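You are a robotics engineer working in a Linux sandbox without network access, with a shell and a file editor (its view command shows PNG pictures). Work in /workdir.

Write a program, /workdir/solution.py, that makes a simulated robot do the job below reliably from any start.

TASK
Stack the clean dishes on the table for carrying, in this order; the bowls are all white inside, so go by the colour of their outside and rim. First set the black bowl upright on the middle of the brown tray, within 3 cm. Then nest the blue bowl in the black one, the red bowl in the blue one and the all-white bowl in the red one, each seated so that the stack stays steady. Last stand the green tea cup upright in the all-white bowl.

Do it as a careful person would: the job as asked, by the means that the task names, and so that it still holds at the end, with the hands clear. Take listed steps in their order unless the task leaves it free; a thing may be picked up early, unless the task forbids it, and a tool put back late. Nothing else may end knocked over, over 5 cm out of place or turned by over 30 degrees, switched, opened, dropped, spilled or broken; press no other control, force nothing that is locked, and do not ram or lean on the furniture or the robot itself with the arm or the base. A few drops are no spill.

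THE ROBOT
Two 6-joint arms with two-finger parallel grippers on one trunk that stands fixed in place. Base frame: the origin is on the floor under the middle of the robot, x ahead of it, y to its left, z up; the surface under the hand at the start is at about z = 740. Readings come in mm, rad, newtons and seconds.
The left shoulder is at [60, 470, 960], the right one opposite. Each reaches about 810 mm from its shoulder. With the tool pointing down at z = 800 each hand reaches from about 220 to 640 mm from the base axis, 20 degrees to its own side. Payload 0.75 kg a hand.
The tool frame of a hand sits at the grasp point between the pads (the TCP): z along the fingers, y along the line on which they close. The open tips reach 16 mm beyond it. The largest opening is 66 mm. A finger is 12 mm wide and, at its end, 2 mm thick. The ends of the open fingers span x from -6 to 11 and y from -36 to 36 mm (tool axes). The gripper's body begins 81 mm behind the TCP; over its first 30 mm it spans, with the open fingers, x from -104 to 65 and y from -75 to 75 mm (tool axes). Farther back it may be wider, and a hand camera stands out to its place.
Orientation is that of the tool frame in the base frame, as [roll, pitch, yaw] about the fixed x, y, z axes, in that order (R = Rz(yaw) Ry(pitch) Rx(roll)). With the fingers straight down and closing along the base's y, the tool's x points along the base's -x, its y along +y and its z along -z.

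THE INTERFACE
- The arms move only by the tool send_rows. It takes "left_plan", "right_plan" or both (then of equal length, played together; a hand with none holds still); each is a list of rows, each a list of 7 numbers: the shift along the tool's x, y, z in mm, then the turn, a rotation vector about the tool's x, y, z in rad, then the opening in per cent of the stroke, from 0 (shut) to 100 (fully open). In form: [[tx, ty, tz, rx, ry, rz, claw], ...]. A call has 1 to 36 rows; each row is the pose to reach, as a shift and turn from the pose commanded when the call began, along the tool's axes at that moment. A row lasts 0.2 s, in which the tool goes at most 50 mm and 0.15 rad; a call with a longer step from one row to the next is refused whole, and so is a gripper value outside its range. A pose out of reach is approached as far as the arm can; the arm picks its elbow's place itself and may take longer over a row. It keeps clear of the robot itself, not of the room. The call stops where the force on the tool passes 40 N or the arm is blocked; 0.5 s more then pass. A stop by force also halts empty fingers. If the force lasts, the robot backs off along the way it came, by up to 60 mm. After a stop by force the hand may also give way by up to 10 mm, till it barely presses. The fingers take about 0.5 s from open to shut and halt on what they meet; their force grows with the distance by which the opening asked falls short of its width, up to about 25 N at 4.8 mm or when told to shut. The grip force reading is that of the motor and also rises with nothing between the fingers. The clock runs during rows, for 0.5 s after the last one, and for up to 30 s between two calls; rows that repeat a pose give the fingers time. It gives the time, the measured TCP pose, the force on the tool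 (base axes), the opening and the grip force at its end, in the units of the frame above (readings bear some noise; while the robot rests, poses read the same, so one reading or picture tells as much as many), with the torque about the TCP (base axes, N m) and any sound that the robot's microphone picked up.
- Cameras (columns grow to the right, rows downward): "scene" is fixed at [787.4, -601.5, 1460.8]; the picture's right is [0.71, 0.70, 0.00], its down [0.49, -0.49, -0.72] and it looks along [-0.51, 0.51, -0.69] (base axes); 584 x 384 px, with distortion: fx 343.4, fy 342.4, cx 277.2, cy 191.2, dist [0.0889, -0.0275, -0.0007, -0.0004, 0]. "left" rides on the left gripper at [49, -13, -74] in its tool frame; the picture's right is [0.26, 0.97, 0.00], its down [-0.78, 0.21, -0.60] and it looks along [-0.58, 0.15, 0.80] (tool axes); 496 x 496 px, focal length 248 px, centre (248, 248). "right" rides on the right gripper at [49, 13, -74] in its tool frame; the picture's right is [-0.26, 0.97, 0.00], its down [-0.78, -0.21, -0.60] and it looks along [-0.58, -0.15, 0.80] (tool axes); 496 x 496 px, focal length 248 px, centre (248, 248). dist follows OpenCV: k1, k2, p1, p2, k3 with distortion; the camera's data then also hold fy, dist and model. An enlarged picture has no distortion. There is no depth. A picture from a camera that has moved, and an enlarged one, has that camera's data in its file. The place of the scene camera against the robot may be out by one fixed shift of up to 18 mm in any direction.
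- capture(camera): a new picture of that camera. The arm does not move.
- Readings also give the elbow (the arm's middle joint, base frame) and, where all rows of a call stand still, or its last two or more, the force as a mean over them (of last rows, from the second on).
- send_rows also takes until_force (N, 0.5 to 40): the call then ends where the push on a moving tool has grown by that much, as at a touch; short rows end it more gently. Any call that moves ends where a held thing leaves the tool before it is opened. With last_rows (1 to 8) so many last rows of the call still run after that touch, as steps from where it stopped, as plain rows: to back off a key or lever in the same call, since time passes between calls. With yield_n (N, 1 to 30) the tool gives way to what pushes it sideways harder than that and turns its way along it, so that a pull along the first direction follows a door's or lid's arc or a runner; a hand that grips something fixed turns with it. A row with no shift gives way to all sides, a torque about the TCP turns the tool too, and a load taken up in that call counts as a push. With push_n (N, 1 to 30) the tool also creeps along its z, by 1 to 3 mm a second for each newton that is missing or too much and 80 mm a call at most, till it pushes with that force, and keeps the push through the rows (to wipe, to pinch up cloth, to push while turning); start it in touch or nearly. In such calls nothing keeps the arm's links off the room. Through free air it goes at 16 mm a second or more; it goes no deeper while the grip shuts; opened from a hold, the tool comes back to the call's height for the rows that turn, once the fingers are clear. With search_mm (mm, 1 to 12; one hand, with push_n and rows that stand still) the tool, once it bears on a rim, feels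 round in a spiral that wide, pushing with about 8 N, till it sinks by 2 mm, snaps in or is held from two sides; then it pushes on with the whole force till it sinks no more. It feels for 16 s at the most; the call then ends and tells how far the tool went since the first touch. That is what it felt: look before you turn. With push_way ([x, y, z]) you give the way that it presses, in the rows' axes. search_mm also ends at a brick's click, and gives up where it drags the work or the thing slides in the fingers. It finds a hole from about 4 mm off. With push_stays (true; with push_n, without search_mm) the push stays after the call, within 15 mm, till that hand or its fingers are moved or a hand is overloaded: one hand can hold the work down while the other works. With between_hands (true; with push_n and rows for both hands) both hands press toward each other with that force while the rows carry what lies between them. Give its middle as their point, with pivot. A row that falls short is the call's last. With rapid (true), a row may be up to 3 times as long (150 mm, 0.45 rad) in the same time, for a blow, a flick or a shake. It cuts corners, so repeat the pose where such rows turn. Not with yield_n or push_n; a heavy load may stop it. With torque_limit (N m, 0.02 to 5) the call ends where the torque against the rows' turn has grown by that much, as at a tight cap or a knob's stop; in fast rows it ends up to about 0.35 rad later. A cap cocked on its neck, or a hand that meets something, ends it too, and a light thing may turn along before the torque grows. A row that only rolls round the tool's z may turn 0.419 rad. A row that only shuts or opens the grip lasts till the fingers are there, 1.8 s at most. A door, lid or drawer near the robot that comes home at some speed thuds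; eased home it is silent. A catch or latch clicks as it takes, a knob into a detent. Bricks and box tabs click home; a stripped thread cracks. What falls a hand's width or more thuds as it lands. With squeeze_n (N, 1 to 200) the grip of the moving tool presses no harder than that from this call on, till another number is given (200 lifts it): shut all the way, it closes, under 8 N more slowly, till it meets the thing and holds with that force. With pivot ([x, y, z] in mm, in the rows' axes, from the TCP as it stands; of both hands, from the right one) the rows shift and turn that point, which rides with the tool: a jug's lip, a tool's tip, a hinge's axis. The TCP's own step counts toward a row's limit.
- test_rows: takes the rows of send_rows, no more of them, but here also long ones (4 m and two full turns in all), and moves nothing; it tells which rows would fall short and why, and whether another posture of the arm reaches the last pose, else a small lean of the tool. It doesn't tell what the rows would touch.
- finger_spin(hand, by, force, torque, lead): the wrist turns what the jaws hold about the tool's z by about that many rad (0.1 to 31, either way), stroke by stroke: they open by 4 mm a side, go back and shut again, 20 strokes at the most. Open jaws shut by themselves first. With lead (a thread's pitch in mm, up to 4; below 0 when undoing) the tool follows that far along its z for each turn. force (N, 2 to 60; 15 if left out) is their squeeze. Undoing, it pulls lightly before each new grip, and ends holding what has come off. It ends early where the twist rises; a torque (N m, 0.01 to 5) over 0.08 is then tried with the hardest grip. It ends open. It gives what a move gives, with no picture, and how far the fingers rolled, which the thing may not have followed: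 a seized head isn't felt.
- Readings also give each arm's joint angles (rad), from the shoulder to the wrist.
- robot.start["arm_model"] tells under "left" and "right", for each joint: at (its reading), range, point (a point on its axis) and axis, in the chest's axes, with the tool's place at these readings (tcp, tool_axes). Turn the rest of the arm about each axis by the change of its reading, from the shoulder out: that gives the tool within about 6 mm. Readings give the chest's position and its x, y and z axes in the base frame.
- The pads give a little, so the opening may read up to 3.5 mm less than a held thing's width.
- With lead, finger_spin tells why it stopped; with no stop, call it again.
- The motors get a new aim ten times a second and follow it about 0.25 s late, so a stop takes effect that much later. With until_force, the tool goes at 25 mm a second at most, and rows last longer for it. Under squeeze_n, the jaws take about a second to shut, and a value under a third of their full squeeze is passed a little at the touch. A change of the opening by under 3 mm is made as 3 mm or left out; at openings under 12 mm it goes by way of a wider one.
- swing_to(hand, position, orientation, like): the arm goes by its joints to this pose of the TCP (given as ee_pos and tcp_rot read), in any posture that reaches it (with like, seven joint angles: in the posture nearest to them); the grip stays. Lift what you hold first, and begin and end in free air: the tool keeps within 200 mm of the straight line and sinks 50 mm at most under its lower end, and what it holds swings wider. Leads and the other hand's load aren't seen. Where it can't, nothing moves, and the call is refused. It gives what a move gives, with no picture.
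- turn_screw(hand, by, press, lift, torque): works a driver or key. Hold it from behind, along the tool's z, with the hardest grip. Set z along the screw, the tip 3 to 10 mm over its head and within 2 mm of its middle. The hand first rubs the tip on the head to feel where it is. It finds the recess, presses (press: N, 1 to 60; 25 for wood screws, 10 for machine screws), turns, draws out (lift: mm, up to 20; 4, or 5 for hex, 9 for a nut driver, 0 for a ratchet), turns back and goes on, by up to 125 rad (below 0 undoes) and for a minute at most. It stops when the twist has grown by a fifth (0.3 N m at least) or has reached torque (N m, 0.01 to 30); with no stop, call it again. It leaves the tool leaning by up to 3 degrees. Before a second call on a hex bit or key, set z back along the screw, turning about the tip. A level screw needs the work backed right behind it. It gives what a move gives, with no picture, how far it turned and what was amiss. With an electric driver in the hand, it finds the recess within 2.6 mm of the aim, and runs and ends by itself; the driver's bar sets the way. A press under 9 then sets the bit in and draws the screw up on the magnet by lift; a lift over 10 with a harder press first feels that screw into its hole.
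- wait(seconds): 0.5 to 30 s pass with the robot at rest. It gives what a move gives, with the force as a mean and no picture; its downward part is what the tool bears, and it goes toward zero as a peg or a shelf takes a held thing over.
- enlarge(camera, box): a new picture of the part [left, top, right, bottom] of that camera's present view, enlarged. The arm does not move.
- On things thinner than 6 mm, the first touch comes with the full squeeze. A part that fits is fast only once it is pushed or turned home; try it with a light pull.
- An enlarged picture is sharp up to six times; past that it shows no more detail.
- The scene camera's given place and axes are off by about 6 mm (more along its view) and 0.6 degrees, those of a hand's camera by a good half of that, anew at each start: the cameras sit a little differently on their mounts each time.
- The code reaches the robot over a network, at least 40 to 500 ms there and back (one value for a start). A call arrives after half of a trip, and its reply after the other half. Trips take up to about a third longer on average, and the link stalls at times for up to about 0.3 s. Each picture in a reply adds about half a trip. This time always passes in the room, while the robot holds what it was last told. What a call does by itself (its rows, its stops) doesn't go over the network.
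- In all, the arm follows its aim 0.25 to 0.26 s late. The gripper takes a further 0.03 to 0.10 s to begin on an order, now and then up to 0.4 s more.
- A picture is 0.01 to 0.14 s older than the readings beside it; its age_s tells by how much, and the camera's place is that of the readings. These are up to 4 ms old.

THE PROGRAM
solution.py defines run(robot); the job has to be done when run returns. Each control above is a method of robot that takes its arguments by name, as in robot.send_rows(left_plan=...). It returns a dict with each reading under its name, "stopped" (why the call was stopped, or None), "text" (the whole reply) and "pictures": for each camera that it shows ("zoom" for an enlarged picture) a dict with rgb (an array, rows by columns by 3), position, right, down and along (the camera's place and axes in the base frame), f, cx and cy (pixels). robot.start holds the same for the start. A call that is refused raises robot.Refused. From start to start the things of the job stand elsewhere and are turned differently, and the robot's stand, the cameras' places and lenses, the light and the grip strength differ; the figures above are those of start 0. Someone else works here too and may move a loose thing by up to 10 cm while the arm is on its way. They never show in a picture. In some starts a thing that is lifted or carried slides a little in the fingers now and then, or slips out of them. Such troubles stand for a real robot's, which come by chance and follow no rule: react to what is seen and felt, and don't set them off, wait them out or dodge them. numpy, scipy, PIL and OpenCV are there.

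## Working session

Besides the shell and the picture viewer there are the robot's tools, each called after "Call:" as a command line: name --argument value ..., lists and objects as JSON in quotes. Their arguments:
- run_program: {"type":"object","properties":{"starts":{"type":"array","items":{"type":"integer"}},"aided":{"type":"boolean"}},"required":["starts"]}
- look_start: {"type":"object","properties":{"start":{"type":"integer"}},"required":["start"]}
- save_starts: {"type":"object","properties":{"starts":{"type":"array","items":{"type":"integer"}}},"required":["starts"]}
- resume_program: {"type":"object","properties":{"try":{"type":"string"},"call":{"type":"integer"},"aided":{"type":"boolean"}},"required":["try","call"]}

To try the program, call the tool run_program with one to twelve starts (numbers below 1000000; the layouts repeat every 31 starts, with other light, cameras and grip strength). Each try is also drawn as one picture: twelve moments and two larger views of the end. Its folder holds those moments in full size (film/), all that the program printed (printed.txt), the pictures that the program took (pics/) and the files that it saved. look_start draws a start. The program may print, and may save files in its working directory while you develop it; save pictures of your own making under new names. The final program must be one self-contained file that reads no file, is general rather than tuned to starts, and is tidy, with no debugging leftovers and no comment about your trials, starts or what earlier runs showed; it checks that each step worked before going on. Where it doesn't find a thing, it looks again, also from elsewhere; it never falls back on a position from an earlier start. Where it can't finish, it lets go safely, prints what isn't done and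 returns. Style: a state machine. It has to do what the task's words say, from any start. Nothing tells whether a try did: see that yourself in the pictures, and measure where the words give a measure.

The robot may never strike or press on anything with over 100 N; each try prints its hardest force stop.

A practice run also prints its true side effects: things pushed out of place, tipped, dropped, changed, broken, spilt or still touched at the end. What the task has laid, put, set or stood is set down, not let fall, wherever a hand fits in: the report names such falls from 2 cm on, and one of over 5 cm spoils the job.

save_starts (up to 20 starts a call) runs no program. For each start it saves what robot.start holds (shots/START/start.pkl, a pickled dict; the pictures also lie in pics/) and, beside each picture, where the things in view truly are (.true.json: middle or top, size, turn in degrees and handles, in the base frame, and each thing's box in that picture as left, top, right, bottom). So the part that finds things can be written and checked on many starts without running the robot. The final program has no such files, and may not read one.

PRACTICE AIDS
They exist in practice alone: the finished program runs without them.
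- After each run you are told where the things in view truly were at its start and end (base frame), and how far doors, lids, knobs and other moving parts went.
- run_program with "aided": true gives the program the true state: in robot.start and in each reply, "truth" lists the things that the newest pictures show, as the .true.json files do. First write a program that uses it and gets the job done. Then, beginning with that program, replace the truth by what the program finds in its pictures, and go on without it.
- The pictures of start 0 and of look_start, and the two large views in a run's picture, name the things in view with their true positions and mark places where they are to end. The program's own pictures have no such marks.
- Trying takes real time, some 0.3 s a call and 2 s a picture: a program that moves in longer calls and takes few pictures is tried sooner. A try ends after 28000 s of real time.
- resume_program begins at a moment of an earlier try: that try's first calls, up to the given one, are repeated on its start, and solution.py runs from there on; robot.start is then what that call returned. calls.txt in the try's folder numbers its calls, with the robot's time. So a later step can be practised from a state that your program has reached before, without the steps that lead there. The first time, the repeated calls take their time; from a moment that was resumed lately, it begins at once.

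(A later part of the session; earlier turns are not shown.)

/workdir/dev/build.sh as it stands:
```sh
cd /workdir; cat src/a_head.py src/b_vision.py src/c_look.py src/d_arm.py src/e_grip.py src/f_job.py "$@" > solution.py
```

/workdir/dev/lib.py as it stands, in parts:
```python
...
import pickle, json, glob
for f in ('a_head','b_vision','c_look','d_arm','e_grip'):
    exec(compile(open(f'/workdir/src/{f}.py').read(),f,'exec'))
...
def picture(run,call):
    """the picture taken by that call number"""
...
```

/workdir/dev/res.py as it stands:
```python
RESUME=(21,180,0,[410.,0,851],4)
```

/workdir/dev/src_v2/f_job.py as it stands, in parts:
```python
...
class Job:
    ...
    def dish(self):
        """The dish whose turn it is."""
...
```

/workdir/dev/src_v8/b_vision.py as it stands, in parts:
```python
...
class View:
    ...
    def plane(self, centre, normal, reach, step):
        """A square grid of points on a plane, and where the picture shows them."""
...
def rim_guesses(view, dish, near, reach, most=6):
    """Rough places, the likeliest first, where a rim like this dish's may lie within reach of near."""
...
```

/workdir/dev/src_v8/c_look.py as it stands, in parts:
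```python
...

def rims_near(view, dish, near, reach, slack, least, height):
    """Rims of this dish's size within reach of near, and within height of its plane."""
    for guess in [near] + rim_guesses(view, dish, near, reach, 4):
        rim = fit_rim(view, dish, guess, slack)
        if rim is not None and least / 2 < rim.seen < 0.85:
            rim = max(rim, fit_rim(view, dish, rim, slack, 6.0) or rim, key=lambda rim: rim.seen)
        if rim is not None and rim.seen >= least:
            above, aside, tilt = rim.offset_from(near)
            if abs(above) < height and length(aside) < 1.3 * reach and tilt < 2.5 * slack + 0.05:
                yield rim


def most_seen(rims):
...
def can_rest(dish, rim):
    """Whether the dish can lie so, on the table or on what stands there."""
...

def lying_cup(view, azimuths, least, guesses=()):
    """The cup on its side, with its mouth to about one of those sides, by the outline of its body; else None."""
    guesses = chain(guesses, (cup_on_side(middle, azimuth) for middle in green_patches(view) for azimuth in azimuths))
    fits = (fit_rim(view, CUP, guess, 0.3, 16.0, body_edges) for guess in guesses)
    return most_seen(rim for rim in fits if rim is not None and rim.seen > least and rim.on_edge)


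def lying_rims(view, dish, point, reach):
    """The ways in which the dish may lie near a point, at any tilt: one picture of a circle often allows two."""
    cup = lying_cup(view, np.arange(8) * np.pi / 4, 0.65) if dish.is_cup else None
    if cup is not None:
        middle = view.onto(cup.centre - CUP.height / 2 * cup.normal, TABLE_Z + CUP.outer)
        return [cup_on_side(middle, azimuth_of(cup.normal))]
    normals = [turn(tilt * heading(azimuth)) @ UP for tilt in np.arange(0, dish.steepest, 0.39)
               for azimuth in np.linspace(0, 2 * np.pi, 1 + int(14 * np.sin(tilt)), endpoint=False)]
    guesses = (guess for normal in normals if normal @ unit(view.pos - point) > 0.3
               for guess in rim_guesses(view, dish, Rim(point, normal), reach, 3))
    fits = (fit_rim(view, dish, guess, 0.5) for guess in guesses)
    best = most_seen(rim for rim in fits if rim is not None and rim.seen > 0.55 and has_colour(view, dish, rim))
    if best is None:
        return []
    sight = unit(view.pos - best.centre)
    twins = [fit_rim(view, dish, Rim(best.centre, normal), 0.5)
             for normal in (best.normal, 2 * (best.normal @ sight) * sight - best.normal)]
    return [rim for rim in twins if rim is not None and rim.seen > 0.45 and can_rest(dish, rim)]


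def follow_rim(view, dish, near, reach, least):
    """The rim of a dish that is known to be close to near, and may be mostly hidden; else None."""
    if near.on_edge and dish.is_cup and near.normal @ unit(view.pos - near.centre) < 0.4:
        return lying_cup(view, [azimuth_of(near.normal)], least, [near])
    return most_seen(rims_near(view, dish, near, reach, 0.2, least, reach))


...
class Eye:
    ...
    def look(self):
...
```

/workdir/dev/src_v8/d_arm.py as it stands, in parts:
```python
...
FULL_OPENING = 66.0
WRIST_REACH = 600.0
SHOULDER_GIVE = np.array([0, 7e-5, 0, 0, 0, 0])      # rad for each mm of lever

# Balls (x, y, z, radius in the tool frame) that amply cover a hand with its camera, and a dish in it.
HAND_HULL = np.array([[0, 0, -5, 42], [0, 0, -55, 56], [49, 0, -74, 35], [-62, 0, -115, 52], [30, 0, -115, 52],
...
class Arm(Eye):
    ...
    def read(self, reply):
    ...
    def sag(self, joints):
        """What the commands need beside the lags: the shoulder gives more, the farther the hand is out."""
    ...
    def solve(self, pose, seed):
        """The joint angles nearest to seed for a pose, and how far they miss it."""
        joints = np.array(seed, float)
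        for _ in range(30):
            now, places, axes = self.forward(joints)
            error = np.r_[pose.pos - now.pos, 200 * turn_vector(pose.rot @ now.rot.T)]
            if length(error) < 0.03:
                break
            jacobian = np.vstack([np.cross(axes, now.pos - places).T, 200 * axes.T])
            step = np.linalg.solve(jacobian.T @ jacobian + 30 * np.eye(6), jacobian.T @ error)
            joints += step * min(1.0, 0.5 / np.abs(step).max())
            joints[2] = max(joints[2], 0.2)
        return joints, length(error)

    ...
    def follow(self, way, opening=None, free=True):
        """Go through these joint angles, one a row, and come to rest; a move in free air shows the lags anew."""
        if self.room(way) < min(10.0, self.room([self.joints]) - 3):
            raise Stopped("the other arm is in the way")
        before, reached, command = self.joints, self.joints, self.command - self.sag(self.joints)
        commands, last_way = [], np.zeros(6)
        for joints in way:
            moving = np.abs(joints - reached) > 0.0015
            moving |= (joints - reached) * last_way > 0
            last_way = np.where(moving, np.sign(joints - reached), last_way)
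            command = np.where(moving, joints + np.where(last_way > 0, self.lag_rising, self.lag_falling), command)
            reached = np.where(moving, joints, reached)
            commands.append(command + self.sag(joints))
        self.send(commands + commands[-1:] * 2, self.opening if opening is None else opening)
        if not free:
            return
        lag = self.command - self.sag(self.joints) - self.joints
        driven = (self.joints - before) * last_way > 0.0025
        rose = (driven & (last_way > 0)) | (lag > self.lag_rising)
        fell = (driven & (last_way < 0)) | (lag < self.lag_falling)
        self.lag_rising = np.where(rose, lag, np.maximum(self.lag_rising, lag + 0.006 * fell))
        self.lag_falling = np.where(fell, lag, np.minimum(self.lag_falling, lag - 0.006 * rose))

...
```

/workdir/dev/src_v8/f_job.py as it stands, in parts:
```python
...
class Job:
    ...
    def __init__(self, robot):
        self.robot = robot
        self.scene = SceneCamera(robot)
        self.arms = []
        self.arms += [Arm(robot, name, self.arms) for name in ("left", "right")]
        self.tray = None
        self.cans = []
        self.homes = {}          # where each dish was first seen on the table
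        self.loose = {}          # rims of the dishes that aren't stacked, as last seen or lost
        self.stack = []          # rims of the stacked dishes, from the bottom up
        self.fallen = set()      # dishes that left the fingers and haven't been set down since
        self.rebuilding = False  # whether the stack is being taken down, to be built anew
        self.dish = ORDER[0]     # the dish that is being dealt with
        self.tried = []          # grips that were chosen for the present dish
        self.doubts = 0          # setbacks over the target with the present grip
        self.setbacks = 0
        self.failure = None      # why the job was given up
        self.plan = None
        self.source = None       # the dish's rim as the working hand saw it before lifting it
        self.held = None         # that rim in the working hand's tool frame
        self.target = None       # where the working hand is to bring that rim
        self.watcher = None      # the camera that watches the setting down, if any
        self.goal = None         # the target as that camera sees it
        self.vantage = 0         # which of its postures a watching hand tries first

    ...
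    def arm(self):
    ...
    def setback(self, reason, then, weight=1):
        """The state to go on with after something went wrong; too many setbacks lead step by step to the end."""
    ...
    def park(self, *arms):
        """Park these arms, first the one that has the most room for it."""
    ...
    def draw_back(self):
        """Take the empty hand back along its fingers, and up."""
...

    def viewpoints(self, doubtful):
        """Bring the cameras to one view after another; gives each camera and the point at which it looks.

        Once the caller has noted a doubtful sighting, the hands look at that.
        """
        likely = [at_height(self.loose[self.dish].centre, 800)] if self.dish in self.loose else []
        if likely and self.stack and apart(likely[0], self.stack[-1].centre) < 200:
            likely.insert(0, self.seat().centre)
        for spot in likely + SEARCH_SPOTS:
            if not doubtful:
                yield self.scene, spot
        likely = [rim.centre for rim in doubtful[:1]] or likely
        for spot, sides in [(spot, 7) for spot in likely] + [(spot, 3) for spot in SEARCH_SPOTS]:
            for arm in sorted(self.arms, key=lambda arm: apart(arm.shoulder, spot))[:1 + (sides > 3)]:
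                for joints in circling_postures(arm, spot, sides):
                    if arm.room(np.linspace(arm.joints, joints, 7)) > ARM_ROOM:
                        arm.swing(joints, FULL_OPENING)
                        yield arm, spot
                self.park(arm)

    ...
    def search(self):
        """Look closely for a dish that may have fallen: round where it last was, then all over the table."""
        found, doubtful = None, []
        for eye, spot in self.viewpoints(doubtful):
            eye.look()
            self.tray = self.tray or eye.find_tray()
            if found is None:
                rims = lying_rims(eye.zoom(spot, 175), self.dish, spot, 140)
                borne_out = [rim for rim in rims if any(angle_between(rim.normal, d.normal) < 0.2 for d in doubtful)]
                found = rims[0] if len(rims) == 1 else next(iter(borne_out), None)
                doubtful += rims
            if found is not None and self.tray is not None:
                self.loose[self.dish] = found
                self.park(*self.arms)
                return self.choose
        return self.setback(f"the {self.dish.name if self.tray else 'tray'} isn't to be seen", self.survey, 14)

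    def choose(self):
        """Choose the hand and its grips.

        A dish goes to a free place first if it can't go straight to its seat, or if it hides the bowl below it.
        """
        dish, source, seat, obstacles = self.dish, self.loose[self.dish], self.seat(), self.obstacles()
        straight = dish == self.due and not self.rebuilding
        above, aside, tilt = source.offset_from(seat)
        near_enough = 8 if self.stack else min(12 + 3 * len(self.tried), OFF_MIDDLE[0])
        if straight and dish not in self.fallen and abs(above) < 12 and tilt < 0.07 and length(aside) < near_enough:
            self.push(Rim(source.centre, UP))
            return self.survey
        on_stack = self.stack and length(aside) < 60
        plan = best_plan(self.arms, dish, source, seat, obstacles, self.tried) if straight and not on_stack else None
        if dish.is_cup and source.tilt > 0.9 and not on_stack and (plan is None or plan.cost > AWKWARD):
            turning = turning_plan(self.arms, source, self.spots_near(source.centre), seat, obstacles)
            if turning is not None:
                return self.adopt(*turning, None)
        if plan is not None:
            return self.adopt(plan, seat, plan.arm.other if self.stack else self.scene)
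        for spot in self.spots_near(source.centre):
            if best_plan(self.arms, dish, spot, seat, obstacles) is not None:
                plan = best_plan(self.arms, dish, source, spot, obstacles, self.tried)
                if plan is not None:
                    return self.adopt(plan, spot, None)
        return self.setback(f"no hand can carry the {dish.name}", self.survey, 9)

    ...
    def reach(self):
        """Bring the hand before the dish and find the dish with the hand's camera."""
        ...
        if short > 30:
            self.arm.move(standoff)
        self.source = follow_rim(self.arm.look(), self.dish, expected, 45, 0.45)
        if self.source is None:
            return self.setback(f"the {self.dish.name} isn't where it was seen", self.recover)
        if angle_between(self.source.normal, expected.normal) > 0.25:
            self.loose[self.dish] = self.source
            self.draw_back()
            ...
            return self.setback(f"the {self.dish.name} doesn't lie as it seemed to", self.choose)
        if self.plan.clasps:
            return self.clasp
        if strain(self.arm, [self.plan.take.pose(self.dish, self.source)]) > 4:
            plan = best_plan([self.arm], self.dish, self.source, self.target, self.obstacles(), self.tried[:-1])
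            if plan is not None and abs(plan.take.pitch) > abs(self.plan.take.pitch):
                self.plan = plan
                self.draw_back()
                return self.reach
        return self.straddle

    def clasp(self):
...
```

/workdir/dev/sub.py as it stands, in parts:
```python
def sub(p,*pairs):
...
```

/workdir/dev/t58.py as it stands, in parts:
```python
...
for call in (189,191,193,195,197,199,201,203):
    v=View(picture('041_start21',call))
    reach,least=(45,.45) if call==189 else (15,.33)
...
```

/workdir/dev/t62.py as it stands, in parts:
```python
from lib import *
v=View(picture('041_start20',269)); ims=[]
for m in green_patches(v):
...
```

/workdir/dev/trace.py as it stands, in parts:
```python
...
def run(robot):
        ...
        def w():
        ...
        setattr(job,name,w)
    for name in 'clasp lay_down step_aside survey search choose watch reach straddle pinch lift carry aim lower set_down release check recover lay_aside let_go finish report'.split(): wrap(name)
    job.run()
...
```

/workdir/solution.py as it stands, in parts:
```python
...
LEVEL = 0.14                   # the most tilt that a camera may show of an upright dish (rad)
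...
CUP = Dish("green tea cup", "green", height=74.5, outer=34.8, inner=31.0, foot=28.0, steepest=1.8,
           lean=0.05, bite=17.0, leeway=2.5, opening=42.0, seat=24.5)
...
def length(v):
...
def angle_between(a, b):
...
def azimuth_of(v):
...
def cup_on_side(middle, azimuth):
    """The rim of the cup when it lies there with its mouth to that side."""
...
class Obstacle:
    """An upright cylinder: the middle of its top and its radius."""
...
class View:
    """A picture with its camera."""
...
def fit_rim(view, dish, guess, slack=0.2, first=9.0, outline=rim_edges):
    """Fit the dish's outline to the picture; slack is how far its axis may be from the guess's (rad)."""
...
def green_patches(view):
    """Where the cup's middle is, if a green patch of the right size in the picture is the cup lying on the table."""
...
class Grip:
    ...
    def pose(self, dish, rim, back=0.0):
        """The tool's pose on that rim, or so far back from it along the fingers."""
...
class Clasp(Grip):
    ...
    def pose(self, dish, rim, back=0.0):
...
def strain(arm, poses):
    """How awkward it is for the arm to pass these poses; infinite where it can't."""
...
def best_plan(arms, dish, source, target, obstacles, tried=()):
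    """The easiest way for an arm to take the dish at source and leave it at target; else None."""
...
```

View /workdir/dev/m.png

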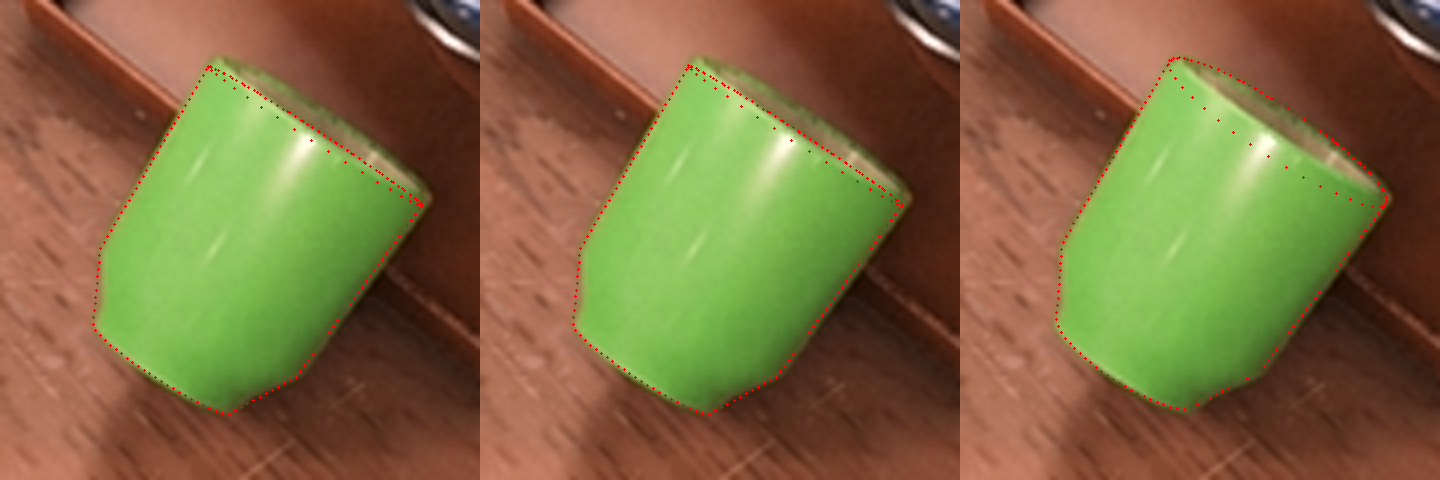

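```bash
cd /workdir && python - <<'E'
exec(open('dev/sub.py').read())
sub('c_look.py',
('''def lying_cup(view, azimuths, least, guesses=()):
    """The cup on its side, with its mouth to about one of those sides, by the outline of its body; else None."""
    guesses = chain(guesses, (cup_on_side(middle, azimuth) for middle in green_patches(view) for azimuth in azimuths))
    fits = (fit_rim(view, CUP, guess, 0.3, 16.0, body_edges) for guess in guesses)
    return most_seen(rim for rim in fits if rim is not None and rim.seen > least and rim.on_edge)
''','''def lying_cups(view, azimuths, least, guesses=()):
    """Ways in which the fallen cup may lie, with its mouth to about one of those sides, by the outline of its body."""
    guesses = chain(guesses, (cup_on_side(middle, azimuth) for middle in green_patches(view) for azimuth in azimuths))
    fits = (fit_rim(view, CUP, guess, 0.3, 16.0, body_edges) for guess in guesses)
    return (rim for rim in fits if rim is not None and rim.seen > least and rim.tilt < CUP.steepest + 0.07)
'''),
('''    cup = lying_cup(view, np.arange(8) * np.pi / 4, 0.65) if dish.is_cup else None
    if cup is not None:
''','''    cups = lying_cups(view, np.arange(8) * np.pi / 4, 0.65) if dish.is_cup else ()
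    cup = max(cups, key=lambda rim: rim.seen + 0.04 * rim.on_edge, default=None)
    if cup is not None and cup.on_edge:
'''),
('''    if best is None:
        return []
''','''    if best is None:
        return [cup] if cup is not None and can_rest(dish, cup) else []
'''),
('''        return lying_cup(view, [azimuth_of(near.normal)], least, [near])
''','''        return most_seen(rim for rim in lying_cups(view, [azimuth_of(near.normal)], least, [near]) if rim.on_edge)
'''))
sub('d_arm.py',
('''WRIST_REACH = 600.0
''','''WRIST_REACH = 600.0
LEAST_BEND = 0.45                                    # of the elbow (rad); a straighter arm no longer obeys
MOST_LAG = 0.09                                      # of a joint behind its command (rad)
'''),
("joints[2] = max(joints[2], 0.2)","joints[2] = max(joints[2], LEAST_BEND)"),
("        lag = self.command - self.sag(self.joints) - self.joints\n","        lag = np.clip(self.command - self.sag(self.joints) - self.joints, -MOST_LAG, MOST_LAG)\n"))
sub('f_job.py',
('''        self.rebuilding = False  # whether''','''        self.doubtful = []       # sightings of a fallen dish that wait to be borne out
        self.rebuilding = False  # whether'''),
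('''    def viewpoints(self, doubtful):
        """Bring the cameras to one view after another; gives each camera and the point at which it looks.

        Once the caller has noted a doubtful sighting, the hands look at that.
''','''    def viewpoints(self):
        """Bring the cameras to one view after another; gives each camera and the point at which it looks.

        Once there is a doubtful sighting, the hands look at that.
'''),
('''            if not doubtful:
                yield self.scene, spot
        likely = [rim.centre for rim in doubtful[:1]] or likely
''','''            if not self.doubtful:
                yield self.scene, spot
        likely = [rim.centre for rim in self.doubtful[:1]] or likely
'''),
('''        found, doubtful = None, []
        for eye, spot in self.viewpoints(doubtful):
''','''        found = None
        for eye, spot in self.viewpoints():
'''),
('''                borne_out = [rim for rim in rims if any(angle_between(rim.normal, d.normal) < 0.2 for d in doubtful)]
                found = rims[0] if len(rims) == 1 else next(iter(borne_out), None)
                doubtful += rims
            if found is not None and self.tray is not None:
                self.loose[self.dish] = found
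                self.park(*self.arms)
                return self.choose
''','''                borne_out = (a for a, b in product(rims, self.doubtful) if angle_between(a.normal, b.normal) < 0.2)
                found = rims[0] if len(rims) == 1 else next(borne_out, None)
                self.doubtful += rims
            if found is not None and self.tray is not None:
                self.loose[self.dish] = found
                self.park(*self.arms)
                return self.choose
        self.doubtful = []
'''),
('''        straight = dish == self.due and not self.rebuilding
''','''        self.doubtful = []
        straight = dish == self.due and not self.rebuilding
'''),
('''        self.source = follow_rim(self.arm.look(), self.dish, expected, 45, 0.45)
        if self.source is None:
''','''        self.source = follow_rim(self.arm.look(), self.dish, expected, 45, 0.45)
        if self.source is None:
            if expected.tilt > LEVEL:
                self.doubtful = lying_rims(self.arm.whole, self.dish, expected.centre, 100) or [expected]
'''),
('''        if self.plan.clasps:
            return self.clasp
        if strain(self.arm, [self.plan.take.pose(self.dish, self.source)]) > 4:
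            plan = best_plan([self.arm], self.dish, self.source, self.target, self.obstacles(), self.tried[:-1])
            if plan is not None and abs(plan.take.pitch) > abs(self.plan.take.pitch):
                self.plan = plan
                self.draw_back()
                return self.reach
        return self.straddle
''','''        return self.clasp if self.plan.clasps else self.reconsider

    def reconsider(self):
        """Choose another grip if the planned one strains the arm, where its own camera has found the dish."""
        def strain_of(plan):
            return strain(self.arm, [plan.take.pose(self.dish, self.source)]) if plan else np.inf

        if strain_of(self.plan) > 4:
            by = (self.source.centre - self.loose[self.dish].centre) * [1, 1, 0]
            obstacles = [Obstacle(o.top + by, o.radius) for o in self.obstacles()]
            plan = best_plan([self.arm], self.dish, self.source, self.target, obstacles, self.tried[:-1])
            if strain_of(plan) < strain_of(self.plan) - 0.5:
                self.plan = plan
                self.draw_back()
                return self.setback(f"the {self.dish.name} is farther off than it seemed", self.reach)
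        return self.straddle
'''))
E
sed -i "s/'clasp lay_down/'reconsider clasp lay_down/" dev/trace.py; sh dev/build.sh; python dev/lint.py; awk 'length>120' solution.py
cd dev && cat > t63.py <<'E'
from lib import *
import re
from multiprocessing import Pool
old={}
for f in ('a_head','b_vision','c_look'): exec(open(f'/workdir/dev/src_v8/{f}.py').read(),old)
S=[('041_start20',269,np.array([520.,90,800]),''),('041_start21',218,np.array([540.,-60,800]),'')]
for f in sorted(glob.glob('/workdir/runs/0[234][0-9]_*/trace.txt')):
    for l in open(f):
        m=re.match(r'\s+#(\d+) lying green at \[([^\]]*)\](.*)',l)
        if m and 'n[' in m[3]: S.append((f.split('/')[-2],int(m[1]),np.array(m[2].split(),float),m[3][m[3].find('TRUE'):].strip()))
def one(x):
    run,call,p,t=x
    try: P=picture(run,call)
    except Exception: return None
    a=old['lying_rims'](old['View'](P),old['CUP'],p,140); b=lying_rims(View(P),CUP,p,140)
    same=len(a)==len(b) and all(length(u.centre-v.centre)<6 and angle_between(u.normal,v.normal)<.12 for u,v in zip(a,b))
    return same,run,call,[(r.centre.round(),r.normal) for r in a],[(r.centre.round(),r.normal) for r in b],t
with Pool(2) as P: O=[o for o in P.map(one,S) if o]
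print(len(O),sum(o[0] for o in O))
for o in O:
    if not o[0]: print(*o[1:])
E
time python t63.py
```

```text
once ['__matmul__']
body_edges {'dish'}
view {'picture'}
pose {'dish'}
1815
72 71
026_start158 284 [(array([587.,  52., 775.]), array([ 1.  , -0.05,  0.05]))] [(array([587.,  43., 775.]), array([ 0.96, -0.29,  0.05]))] TRUE [542  28 771]t87y-106
real	0m50.622s
user	1m33.567s
sys	0m0.416s
```

```bash
cd /workdir/dev && cat > t64.py <<'E'
from lib import *
for run,call,p in (('041_start20',269,[520.,90,800]),('026_start158',284,[560.,40,800])):
    v=View(picture(run,call))
    print([(r.centre.round(),r.normal,round(r.seen,2),r.on_edge) for r in lying_cups(v,np.arange(8)*np.pi/4,.65)])
    print(lying_rims(v,CUP,np.array(p),140))
E
python t64.py; grep -n -A3 "#284 lying" ../runs/026_start158/trace.txt | cut -c1-200
```

```text
[(array([456.,  61., 788.]), array([-0.9 , -0.17,  0.41]), 0.66, False), (array([454.,  60., 787.]), array([-0.93, -0.31,  0.19]), 0.73, True)]
[Rim(centre=array([451.69,  56.11, 774.8 ]), normal=array([-0.95, -0.31,  0.05]), seen=0.0)]
[(array([586.,  54., 764.]), array([ 0.97, -0.05, -0.23]), 0.79, True), (array([586.,  43., 779.]), array([ 0.95, -0.28,  0.14]), 0.88, True)]
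[Rim(centre=array([586.69,  42.78, 774.8 ]), normal=array([ 0.96, -0.29,  0.05]), seen=0.0)]
228:   #284 lying green at [343. -43. 891.] ['[587.  45. 775.] n[100.  -5.   5.] s0.00'] 0.1s TRUE [542  28 771]t87y-106
229-CHOOSE #284 t457
230-    green left az -23/-23 f1 p-0.15 c9.7 tray [343.1 -39.7 760. ] cans [array([736., 208., 862.])] shift [  0.    0.  -10.7]
231-REACH #284 t457
```

```bash
cd /workdir && python - <<'E'
exec(open('dev/sub.py').read())
sub('c_look.py',
('''    guesses = chain(guesses, (cup_on_side(middle, azimuth) for middle in green_patches(view) for azimuth in azimuths))
    fits = (fit_rim(view, CUP, guess, 0.3, 16.0, body_edges) for guess in guesses)
    return (rim for rim in fits if rim is not None and rim.seen > least and rim.tilt < CUP.steepest + 0.07)
''','''    for guess in chain(guesses, (cup_on_side(*place) for place in product(green_patches(view), azimuths))):
        rim = refined_rim(view, CUP, guess, 0.3, least, 16.0, body_edges)
        if rim is not None and rim.tilt < CUP.steepest + 0.07:
            yield rim
'''),
('''def rims_near(view, dish, near, reach, slack, least, height):
    """Rims of this dish's size within reach of near, and within height of its plane."""
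    for guess in [near] + rim_guesses(view, dish, near, reach, 4):
        rim = fit_rim(view, dish, guess, slack)
        if rim is not None and least / 2 < rim.seen < 0.85:
            rim = max(rim, fit_rim(view, dish, rim, slack, 6.0) or rim, key=lambda rim: rim.seen)
        if rim is not None and rim.seen >= least:
''','''def refined_rim(view, dish, guess, slack, least, first=9.0, outline=rim_edges):
    """A fit, repeated if it is only a partial one; None if less than that share of the outline is seen."""
    rim = fit_rim(view, dish, guess, slack, first, outline)
    if rim is not None and least / 2 < rim.seen < 0.85:
        rim = max(rim, fit_rim(view, dish, rim, slack, 6.0, outline) or rim, key=lambda rim: rim.seen)
    return rim if rim is not None and rim.seen >= least else None


def rims_near(view, dish, near, reach, slack, least, height):
    """Rims of this dish's size within reach of near, and within height of its plane."""
    for guess in [near] + rim_guesses(view, dish, near, reach, 4):
        rim = refined_rim(view, dish, guess, slack, least)
        if rim is not None:
'''))
E
cd dev; python t64.py; time python t63.py
```

```text
[(array([456.,  61., 788.]), array([-0.9 , -0.17,  0.41]), 0.69, False), (array([454.,  60., 787.]), array([-0.93, -0.31,  0.19]), 0.73, True)]
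[Rim(centre=array([451.69,  56.11, 774.8 ]), normal=array([-0.95, -0.31,  0.05]), seen=0.0)]
[(array([586.,  54., 764.]), array([ 0.97, -0.05, -0.23]), 0.79, True), (array([586.,  43., 779.]), array([ 0.95, -0.28,  0.14]), 0.88, True)]
[Rim(centre=array([586.69,  42.78, 774.8 ]), normal=array([ 0.96, -0.29,  0.05]), seen=0.0)]
72 69
026_start158 284 [(array([587.,  52., 775.]), array([ 1.  , -0.05,  0.05]))] [(array([587.,  43., 775.]), array([ 0.96, -0.29,  0.05]))] TRUE [542  28 771]t87y-106
026_start158 313 [(array([576.,   1., 775.]), array([ 0.99, -0.1 ,  0.05]))] [(array([575.,  -9., 775.]), array([ 0.94, -0.35,  0.05]))] TRUE [531 -20 771]t87y-106
038_start220 316 [(array([598.,  64., 775.]), array([0.8 , 0.6 , 0.05]))] [(array([595.,  72., 775.]), array([0.66, 0.75, 0.05]))] TRUE [576  39 771]t87y136
real	1m4.266s
user	2m0.209s
sys	0m0.415s
```

```bash
cd /workdir && echo "RESUME=(20,257,0,[369.,82,853],4)" > dev/res.py && sh dev/build.sh dev/trace.py dev/res.py
```

```text
(no output)
```

Call:
resume_program --try "041_start20" --call 257 --aided true

```text
start 20: the program ran to its end; ended at 484 s after 72 calls; force stops 0; side effects: none; picture: runs/044_start20/film.png
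truly, at the start (base frame, mm): rice bowl middle [319.0, 333.0, 771.0], turned 92.0 degrees; guest room tray middle [371.0, 85.0, 750.0], turned -86.0 degrees; rice bowl middle [284.0, -173.0, 771.0], turned -152.0 degrees; rice bowl middle [559.0, 333.0, 771.0], turned 147.0 degrees; rice bowl middle [518.0, -189.0, 771.0], turned 92.0 degrees; tea cup middle [572.0, 95.0, 778.0], turned -88.0 degrees; drink can middle [720.0, 300.0, 801.0], turned -60.0 degrees
truly, at the end (base frame, mm): rice bowl middle [366.0, 84.0, 775.0], turned -15.0 degrees; guest room tray middle [370.0, 86.0, 750.0], turned -87.0 degrees; rice bowl middle [366.0, 84.0, 796.0], turned 45.0 degrees; rice bowl middle [366.0, 84.0, 809.0], turned 81.0 degrees; rice bowl middle [366.0, 84.0, 822.0], turned 153.0 degrees; tea cup middle [366.0, 82.0, 840.0], turned -35.0 degrees
setback @269 green: the green tea cup can't go straight to its place
setback @271 green: the green tea cup isn't where it was seen
Done: the four bowls are nested on the tray and the cup stands in the top one.
```

```bash
cd /workdir && d=$(ls -d runs/04*_start20 | tail -1); echo $d; sed -n 1,90p $d/trace.txt | cut -c1-220
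```

```text
runs/044_start20
offsets [array([ 1.7, -0.4,  4.7]), array([ 2.1, -1.5,  0.7])]
SURVEY #257 t0
   #267 stack_fault white [364.  74. 864.] d[-5. -8. 11.] n0.6 s0.88  TRUE [369  82 823]t0y149 [369  82 809]t0y77
SEARCH #267 t0
   #269 lying green at [572.  95. 800.] ['[452.  56. 775.] n[-95. -32.   5.] s0.00'] 0.9s TRUE [499  87 779]t56y-86
CHOOSE #269 t0
   SETBACK the green tea cup can't go straight to its place
    green left az 12/0 f-1 p0.00 c7.0 tray [358.4  69.4 760. ] cans [] shift [0. 0. 0.]
REACH #269 t0
   #271 reach green NONE  TRUE [499  87 779]t56y-86
   #271 lying green at [452.  56. 775.] ['[470.  76. 806.] n[72. 13. 68.] s0.92', '[465.  76. 806.] n[-80.  -5.  60.] s0.94'] 1.6s TRUE [499  87 779]t56y-86
   SETBACK the green tea cup isn't where it was seen
RECOVER #271 t393
SURVEY #273 t399
   #284 stack_fault white [364.  74. 864.] d[-0.  0. 11.] n0.5 s0.87  TRUE [369  82 823]t0y149 [369  82 809]t0y77
SEARCH #284 t404
   #287 lying green at [470.  76. 806.] ['[469.  73. 812.] n[-81.  -7.  59.] s0.90', '[471.  74. 812.] n[ 82.  54. -18.] s0.90'] 2.1s TRUE [499  87 779]t56y-86
CHOOSE #288 t420
    green left az 76/128 f1 p-0.60 c7.7 tray [358.4  69.4 760. ] cans [] shift [0. 0. 0.]
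WATCH #288 t420
REACH #288 t420
   #290 reach green [458.  84. 793.] d[-11.  10. -20.] n52.7 s0.91  TRUE [499  87 779]t56y-86
RECONSIDER #290 t428
STRADDLE #290 t428
   #292 straddle green [465.  89. 797.] d[7. 6. 4.] n52.5 s0.87 togo [ 3.8 -4.4 40.9] TRUE [499  87 779]t56y-86
   #294 straddle green [469.  91. 801.] d[4. 2. 4.] n54.8 s0.53 togo [ 4.  -5.2 -8.3] TRUE [499  87 779]t56y-86
   #296 straddle green [469.  91. 802.] d[-0. -0.  1.] n54.9 s0.56 togo [ 1.6 -0.4 -2.6] TRUE [499  87 779]t56y-86
PINCH #296 t435
   F [-0.9  1.8 -1. ] gap 4.5 z 810.0
LIFT #297 t437
   #299 held_rim green [465.  94. 857.] d[-2.  2. -3.] n50.4 s0.53  TRUE [497  90 838]t53y-89
CARRY #299 t439
   #301 held_rim green [363.  77. 964.] d[ 0. -0. -2.] n4.0 s0.54  TRUE [360  77 918]t0y-34 [366  84 822]t1y153
AIM #301 t446
STEP_ASIDE #301 t446
WATCH #302 t450
   #305 find_stack white [364.  82. 850.] d[ 0.  1. -1.] n0.9 s0.93  TRUE [366  84 822]t1y153 [366  85 809]t1y81
CARRY #305 t453
   #307 held_rim green [363.  80. 957.] d[-0. -0.  0.] n0.6 s0.62  TRUE [363  82 912]t4y-34 [366  84 822]t1y153
AIM #307 t457
   #309 carried_rim green [359.  80. 946.] d[-6. -0. -7.] n3.1 s0.80  TRUE [363  82 912]t4y-34 [366  84 822]t1y153
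LOWER #309 t457
   #311 carried_rim green [359.  83. 899.] d[-4. -2. -1.] n1.1 s0.85  TRUE [361  84 865]t1y-35 [366  84 822]t1y153
   #313 carried_rim green [363.  81. 885.] d[-1. -1. -0.] n1.1 s0.84  TRUE [365  82 851]t1y-35 [366  84 822]t1y153
SET_DOWN #313 t461
   #320 carried_rim green [364.  82. 874.] d[-1. -0. -0.] n0.7 s0.81  TRUE [366  82 841]t1y-35 [366  84 822]t1y153
   F [ 9.6 -6.3 -0.2] gap 3.8 z 889.9
RELEASE #320 t468
CHECK #324 t479
   #325 check green [363.  79. 876.] d[-2. -3.  2.] n0.6 s0.86 above 2.3 aside [-1.8 -3. ] tilt 0.7 F [  4.3 -12.8   5. ] TRUE [366  82 840]t1y-35 [366  84 822]t1y153
SURVEY #325 t479
   #329 stack_fault green [360.  73. 888.] d[-4. -1.  8.] n0.9 s0.90  TRUE [366  82 840]t1y-35 [366  84 822]t1y153
REPORT #329 t482
END ['bowl[366  84 775]t0y-15', 'tray[370  86 750]t0y-87', 'bowl[366  84 796]t1y45', 'bowl[366  84 809]t1y81', 'bowl[366  84 822]t1y153', ' cup[366  82 840]t1y-35']
```

```bash
cd /workdir && echo "RESUME=(21,180,0,[410.,0,851],4)" > dev/res.py && sh dev/build.sh dev/trace.py dev/res.py
```

```text
(no output)
```

Call:
resume_program --try "041_start21" --call 180 --aided true

```text
start 21: the program ran to its end; ended at 307 s after 44 calls; force stops 0; side effects: none; picture: runs/045_start21/film.png
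truly, at the start (base frame, mm): rice bowl middle [363.0, 301.0, 771.0], turned 176.0 degrees; guest room tray middle [407.0, 0.0, 750.0], turned -90.0 degrees; rice bowl middle [362.0, -282.0, 771.0], turned 177.0 degrees; rice bowl middle [530.0, 253.0, 771.0], turned -22.0 degrees; rice bowl middle [520.0, -274.0, 771.0], turned -160.0 degrees; tea cup middle [570.0, 0.0, 778.0], turned 167.0 degrees
truly, at the end (base frame, mm): rice bowl middle [410.0, -2.0, 775.0], turned 63.0 degrees; guest room tray middle [407.0, 0.0, 750.0], turned -90.0 degrees; rice bowl middle [410.0, -2.0, 794.0], turned -109.0 degrees; rice bowl middle [410.0, -2.0, 807.0], turned -73.0 degrees; rice bowl middle [410.0, -2.0, 821.0], turned -109.0 degrees; tea cup middle [409.0, -3.0, 839.0], turned -162.0 degrees
setback @191 green: the green tea cup is farther off than it seemed
Done: the four bowls are nested on the tray and the cup stands in the top one.
```

```bash
cd /workdir && d=$(ls -d runs/04*_start21 | tail -1); echo $d; sed -n 1,60p $d/trace.txt | cut -c1-220; sed -n 1,14p $d/forces.txt
```

```text
runs/045_start21
offsets [array([ 2.4, -2.7, -4.7]), array([-3.7, -1. ,  5.4])]
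SURVEY #180 t0
   #182 find_dishes green [552.  17. 818.] d[ -4.  -9. -11.] n0.9 s0.94  TRUE [570   0 778]t0y167
   #184 stack_fault white [392.  17. 857.] d[-18.  17.   6.] n0.3 s0.81  TRUE [409  -3 821]t0y-109 [410  -2 808]t1y-73
CHOOSE #184 t0
    green left az 167/126 f-1 p0.60 c4.2 tray [386.5  16.5 760. ] cans [] shift [0. 0. 0.]
WATCH #184 t0
   #187 find_stack white [417.  15. 872.] d[ 1.  1. -1.] n4.1 s0.93  TRUE [409  -3 821]t0y-109 [410  -2 808]t1y-73
REACH #187 t245
   #189 reach green [570.  -0. 807.] d[ 18. -18. -12.] n2.1 s0.92  TRUE [570   0 778]t0y167
RECONSIDER #189 t252
   SETBACK the green tea cup is farther off than it seemed
REACH #191 t258
   #193 reach green [570.  -4. 812.] d[ 18. -21.  -6.] n1.9 s0.97  TRUE [570   0 778]t0y167
RECONSIDER #193 t264
STRADDLE #193 t264
   #195 straddle green [567.  -5. 813.] d[-1.  0.  1.] n1.5 s0.81 togo [-1.3 -0.2 36.7] TRUE [570   0 778]t0y167
   #197 straddle green [566.  -5. 812.] d[ 0. -1.  0.] n1.6 s0.71 togo [0.1 0.4 1.1] TRUE [570   0 778]t0y167
PINCH #197 t269
   F [-18.8  15.4   2.8] gap 4.7 z 814.3
LIFT #198 t271
   #200 held_rim green [565.  -3. 836.] d[0. 1. 3.] n3.6 s0.60  TRUE [567  -1 801]t5y166
CARRY #200 t273
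   #202 held_rim green [413.  19. 959.] d[-3.  2.  2.] n1.9 s0.48  TRUE [417  24 919]t1y-162 [409  -3 821]t0y-109
AIM #202 t279
   #204 carried_rim green [419.  36. 978.] d[10. 21. -2.] n3.1 s0.78  TRUE [417  24 919]t1y-162 [409  -3 821]t0y-109
LOWER #204 t279
   #206 carried_rim green [418.  10. 922.] d[ 4.  3. -1.] n4.8 s0.83  TRUE [414  -5 864]t0y-162 [409  -3 821]t0y-109
   #208 carried_rim green [414.  14. 907.] d[1. 1. 0.] n4.3 s0.82  TRUE [408  -2 849]t0y-162 [409  -3 821]t0y-109
SET_DOWN #208 t284
   #215 carried_rim green [416.  14. 897.] d[1. 0. 1.] n4.3 s0.81  TRUE [410  -3 839]t0y-162 [410  -2 821]t0y-109
   F [-1.1  0.2 -4.2] gap 4.3 z 879.0
RELEASE #215 t291
CHECK #219 t302
   #220 check green [416.  14. 896.] d[1. 0. 0.] n4.7 s0.93 above -0.0 aside [0.5 0.4] tilt 0.6 F [  2.9 -11.8   1.9] TRUE [409  -3 839]t0y-162 [410  -2 821]t0y-109
SURVEY #220 t302
   #224 stack_fault green [391.  14. 880.] d[-2. -2.  5.] n0.9 s0.89  TRUE [409  -3 839]t0y-162 [410  -2 821]t0y-109
REPORT #224 t305
END ['bowl[410  -2 775]t0y63', 'tray[407   0 750]t0y-90', 'bowl[410  -2 794]t1y-109', 'bowl[410  -2 807]t1y-73', 'bowl[410  -2 821]t0y-109', ' cup[409  -3 839]t0y-162']
185 right -6.3 -5.5 -2.4 0.874 -0.232 1.906 0.218 0.881 -0.232 65.9 13
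188 left -23.4 11.5 -1.7 0.482 0.805 0.897 0.569 1.278 1.712 65.9 33
190 left 4.8 -3.2 -6.1 0.452 0.77 0.899 0.552 1.337 1.71 65.9 8
191 left -0.5 -0.9 -8.0 0.452 0.681 0.895 0.546 1.415 1.756 65.9 7
192 left 17.1 -11.8 -1.1 0.656 0.522 1.375 0.136 0.674 -0.161 65.9 28
194 left -18.0 15.8 0.2 0.691 0.915 0.949 0.068 0.684 -0.093 42.1 12
196 left -22.1 18.6 2.7 0.691 1.051 0.787 0.091 0.696 -0.094 42.1 6
198 left -18.8 15.4 2.8 0.691 1.052 0.785 0.089 0.7 -0.094 4.7 5
199 left 2.6 -0.3 -10.2 0.691 1.016 0.778 0.084 0.742 -0.093 4.7 5
201 left 11.3 -17.0 -3.6 1.021 0.464 1.367 -0.55 0.976 1.037 4.7 27
205 left -5.7 11.5 1.8 1.068 0.595 1.346 -0.641 0.899 1.18 4.3 10
207 left 1.5 -3.3 4.6 1.068 0.6 1.386 -0.642 0.862 1.196 4.3 4
209 left 0.6 -3.0 3.7 1.068 0.604 1.391 -0.646 0.855 1.203 4.3 3
210 left 0.8 -0.9 4.6 1.068 0.609 1.393 -0.649 0.852 1.21 4.3 3
```

```bash
cd /workdir && cp -r src dev/src_v9 && sh dev/build.sh dev/trace.py
```

```text
(no output)
```

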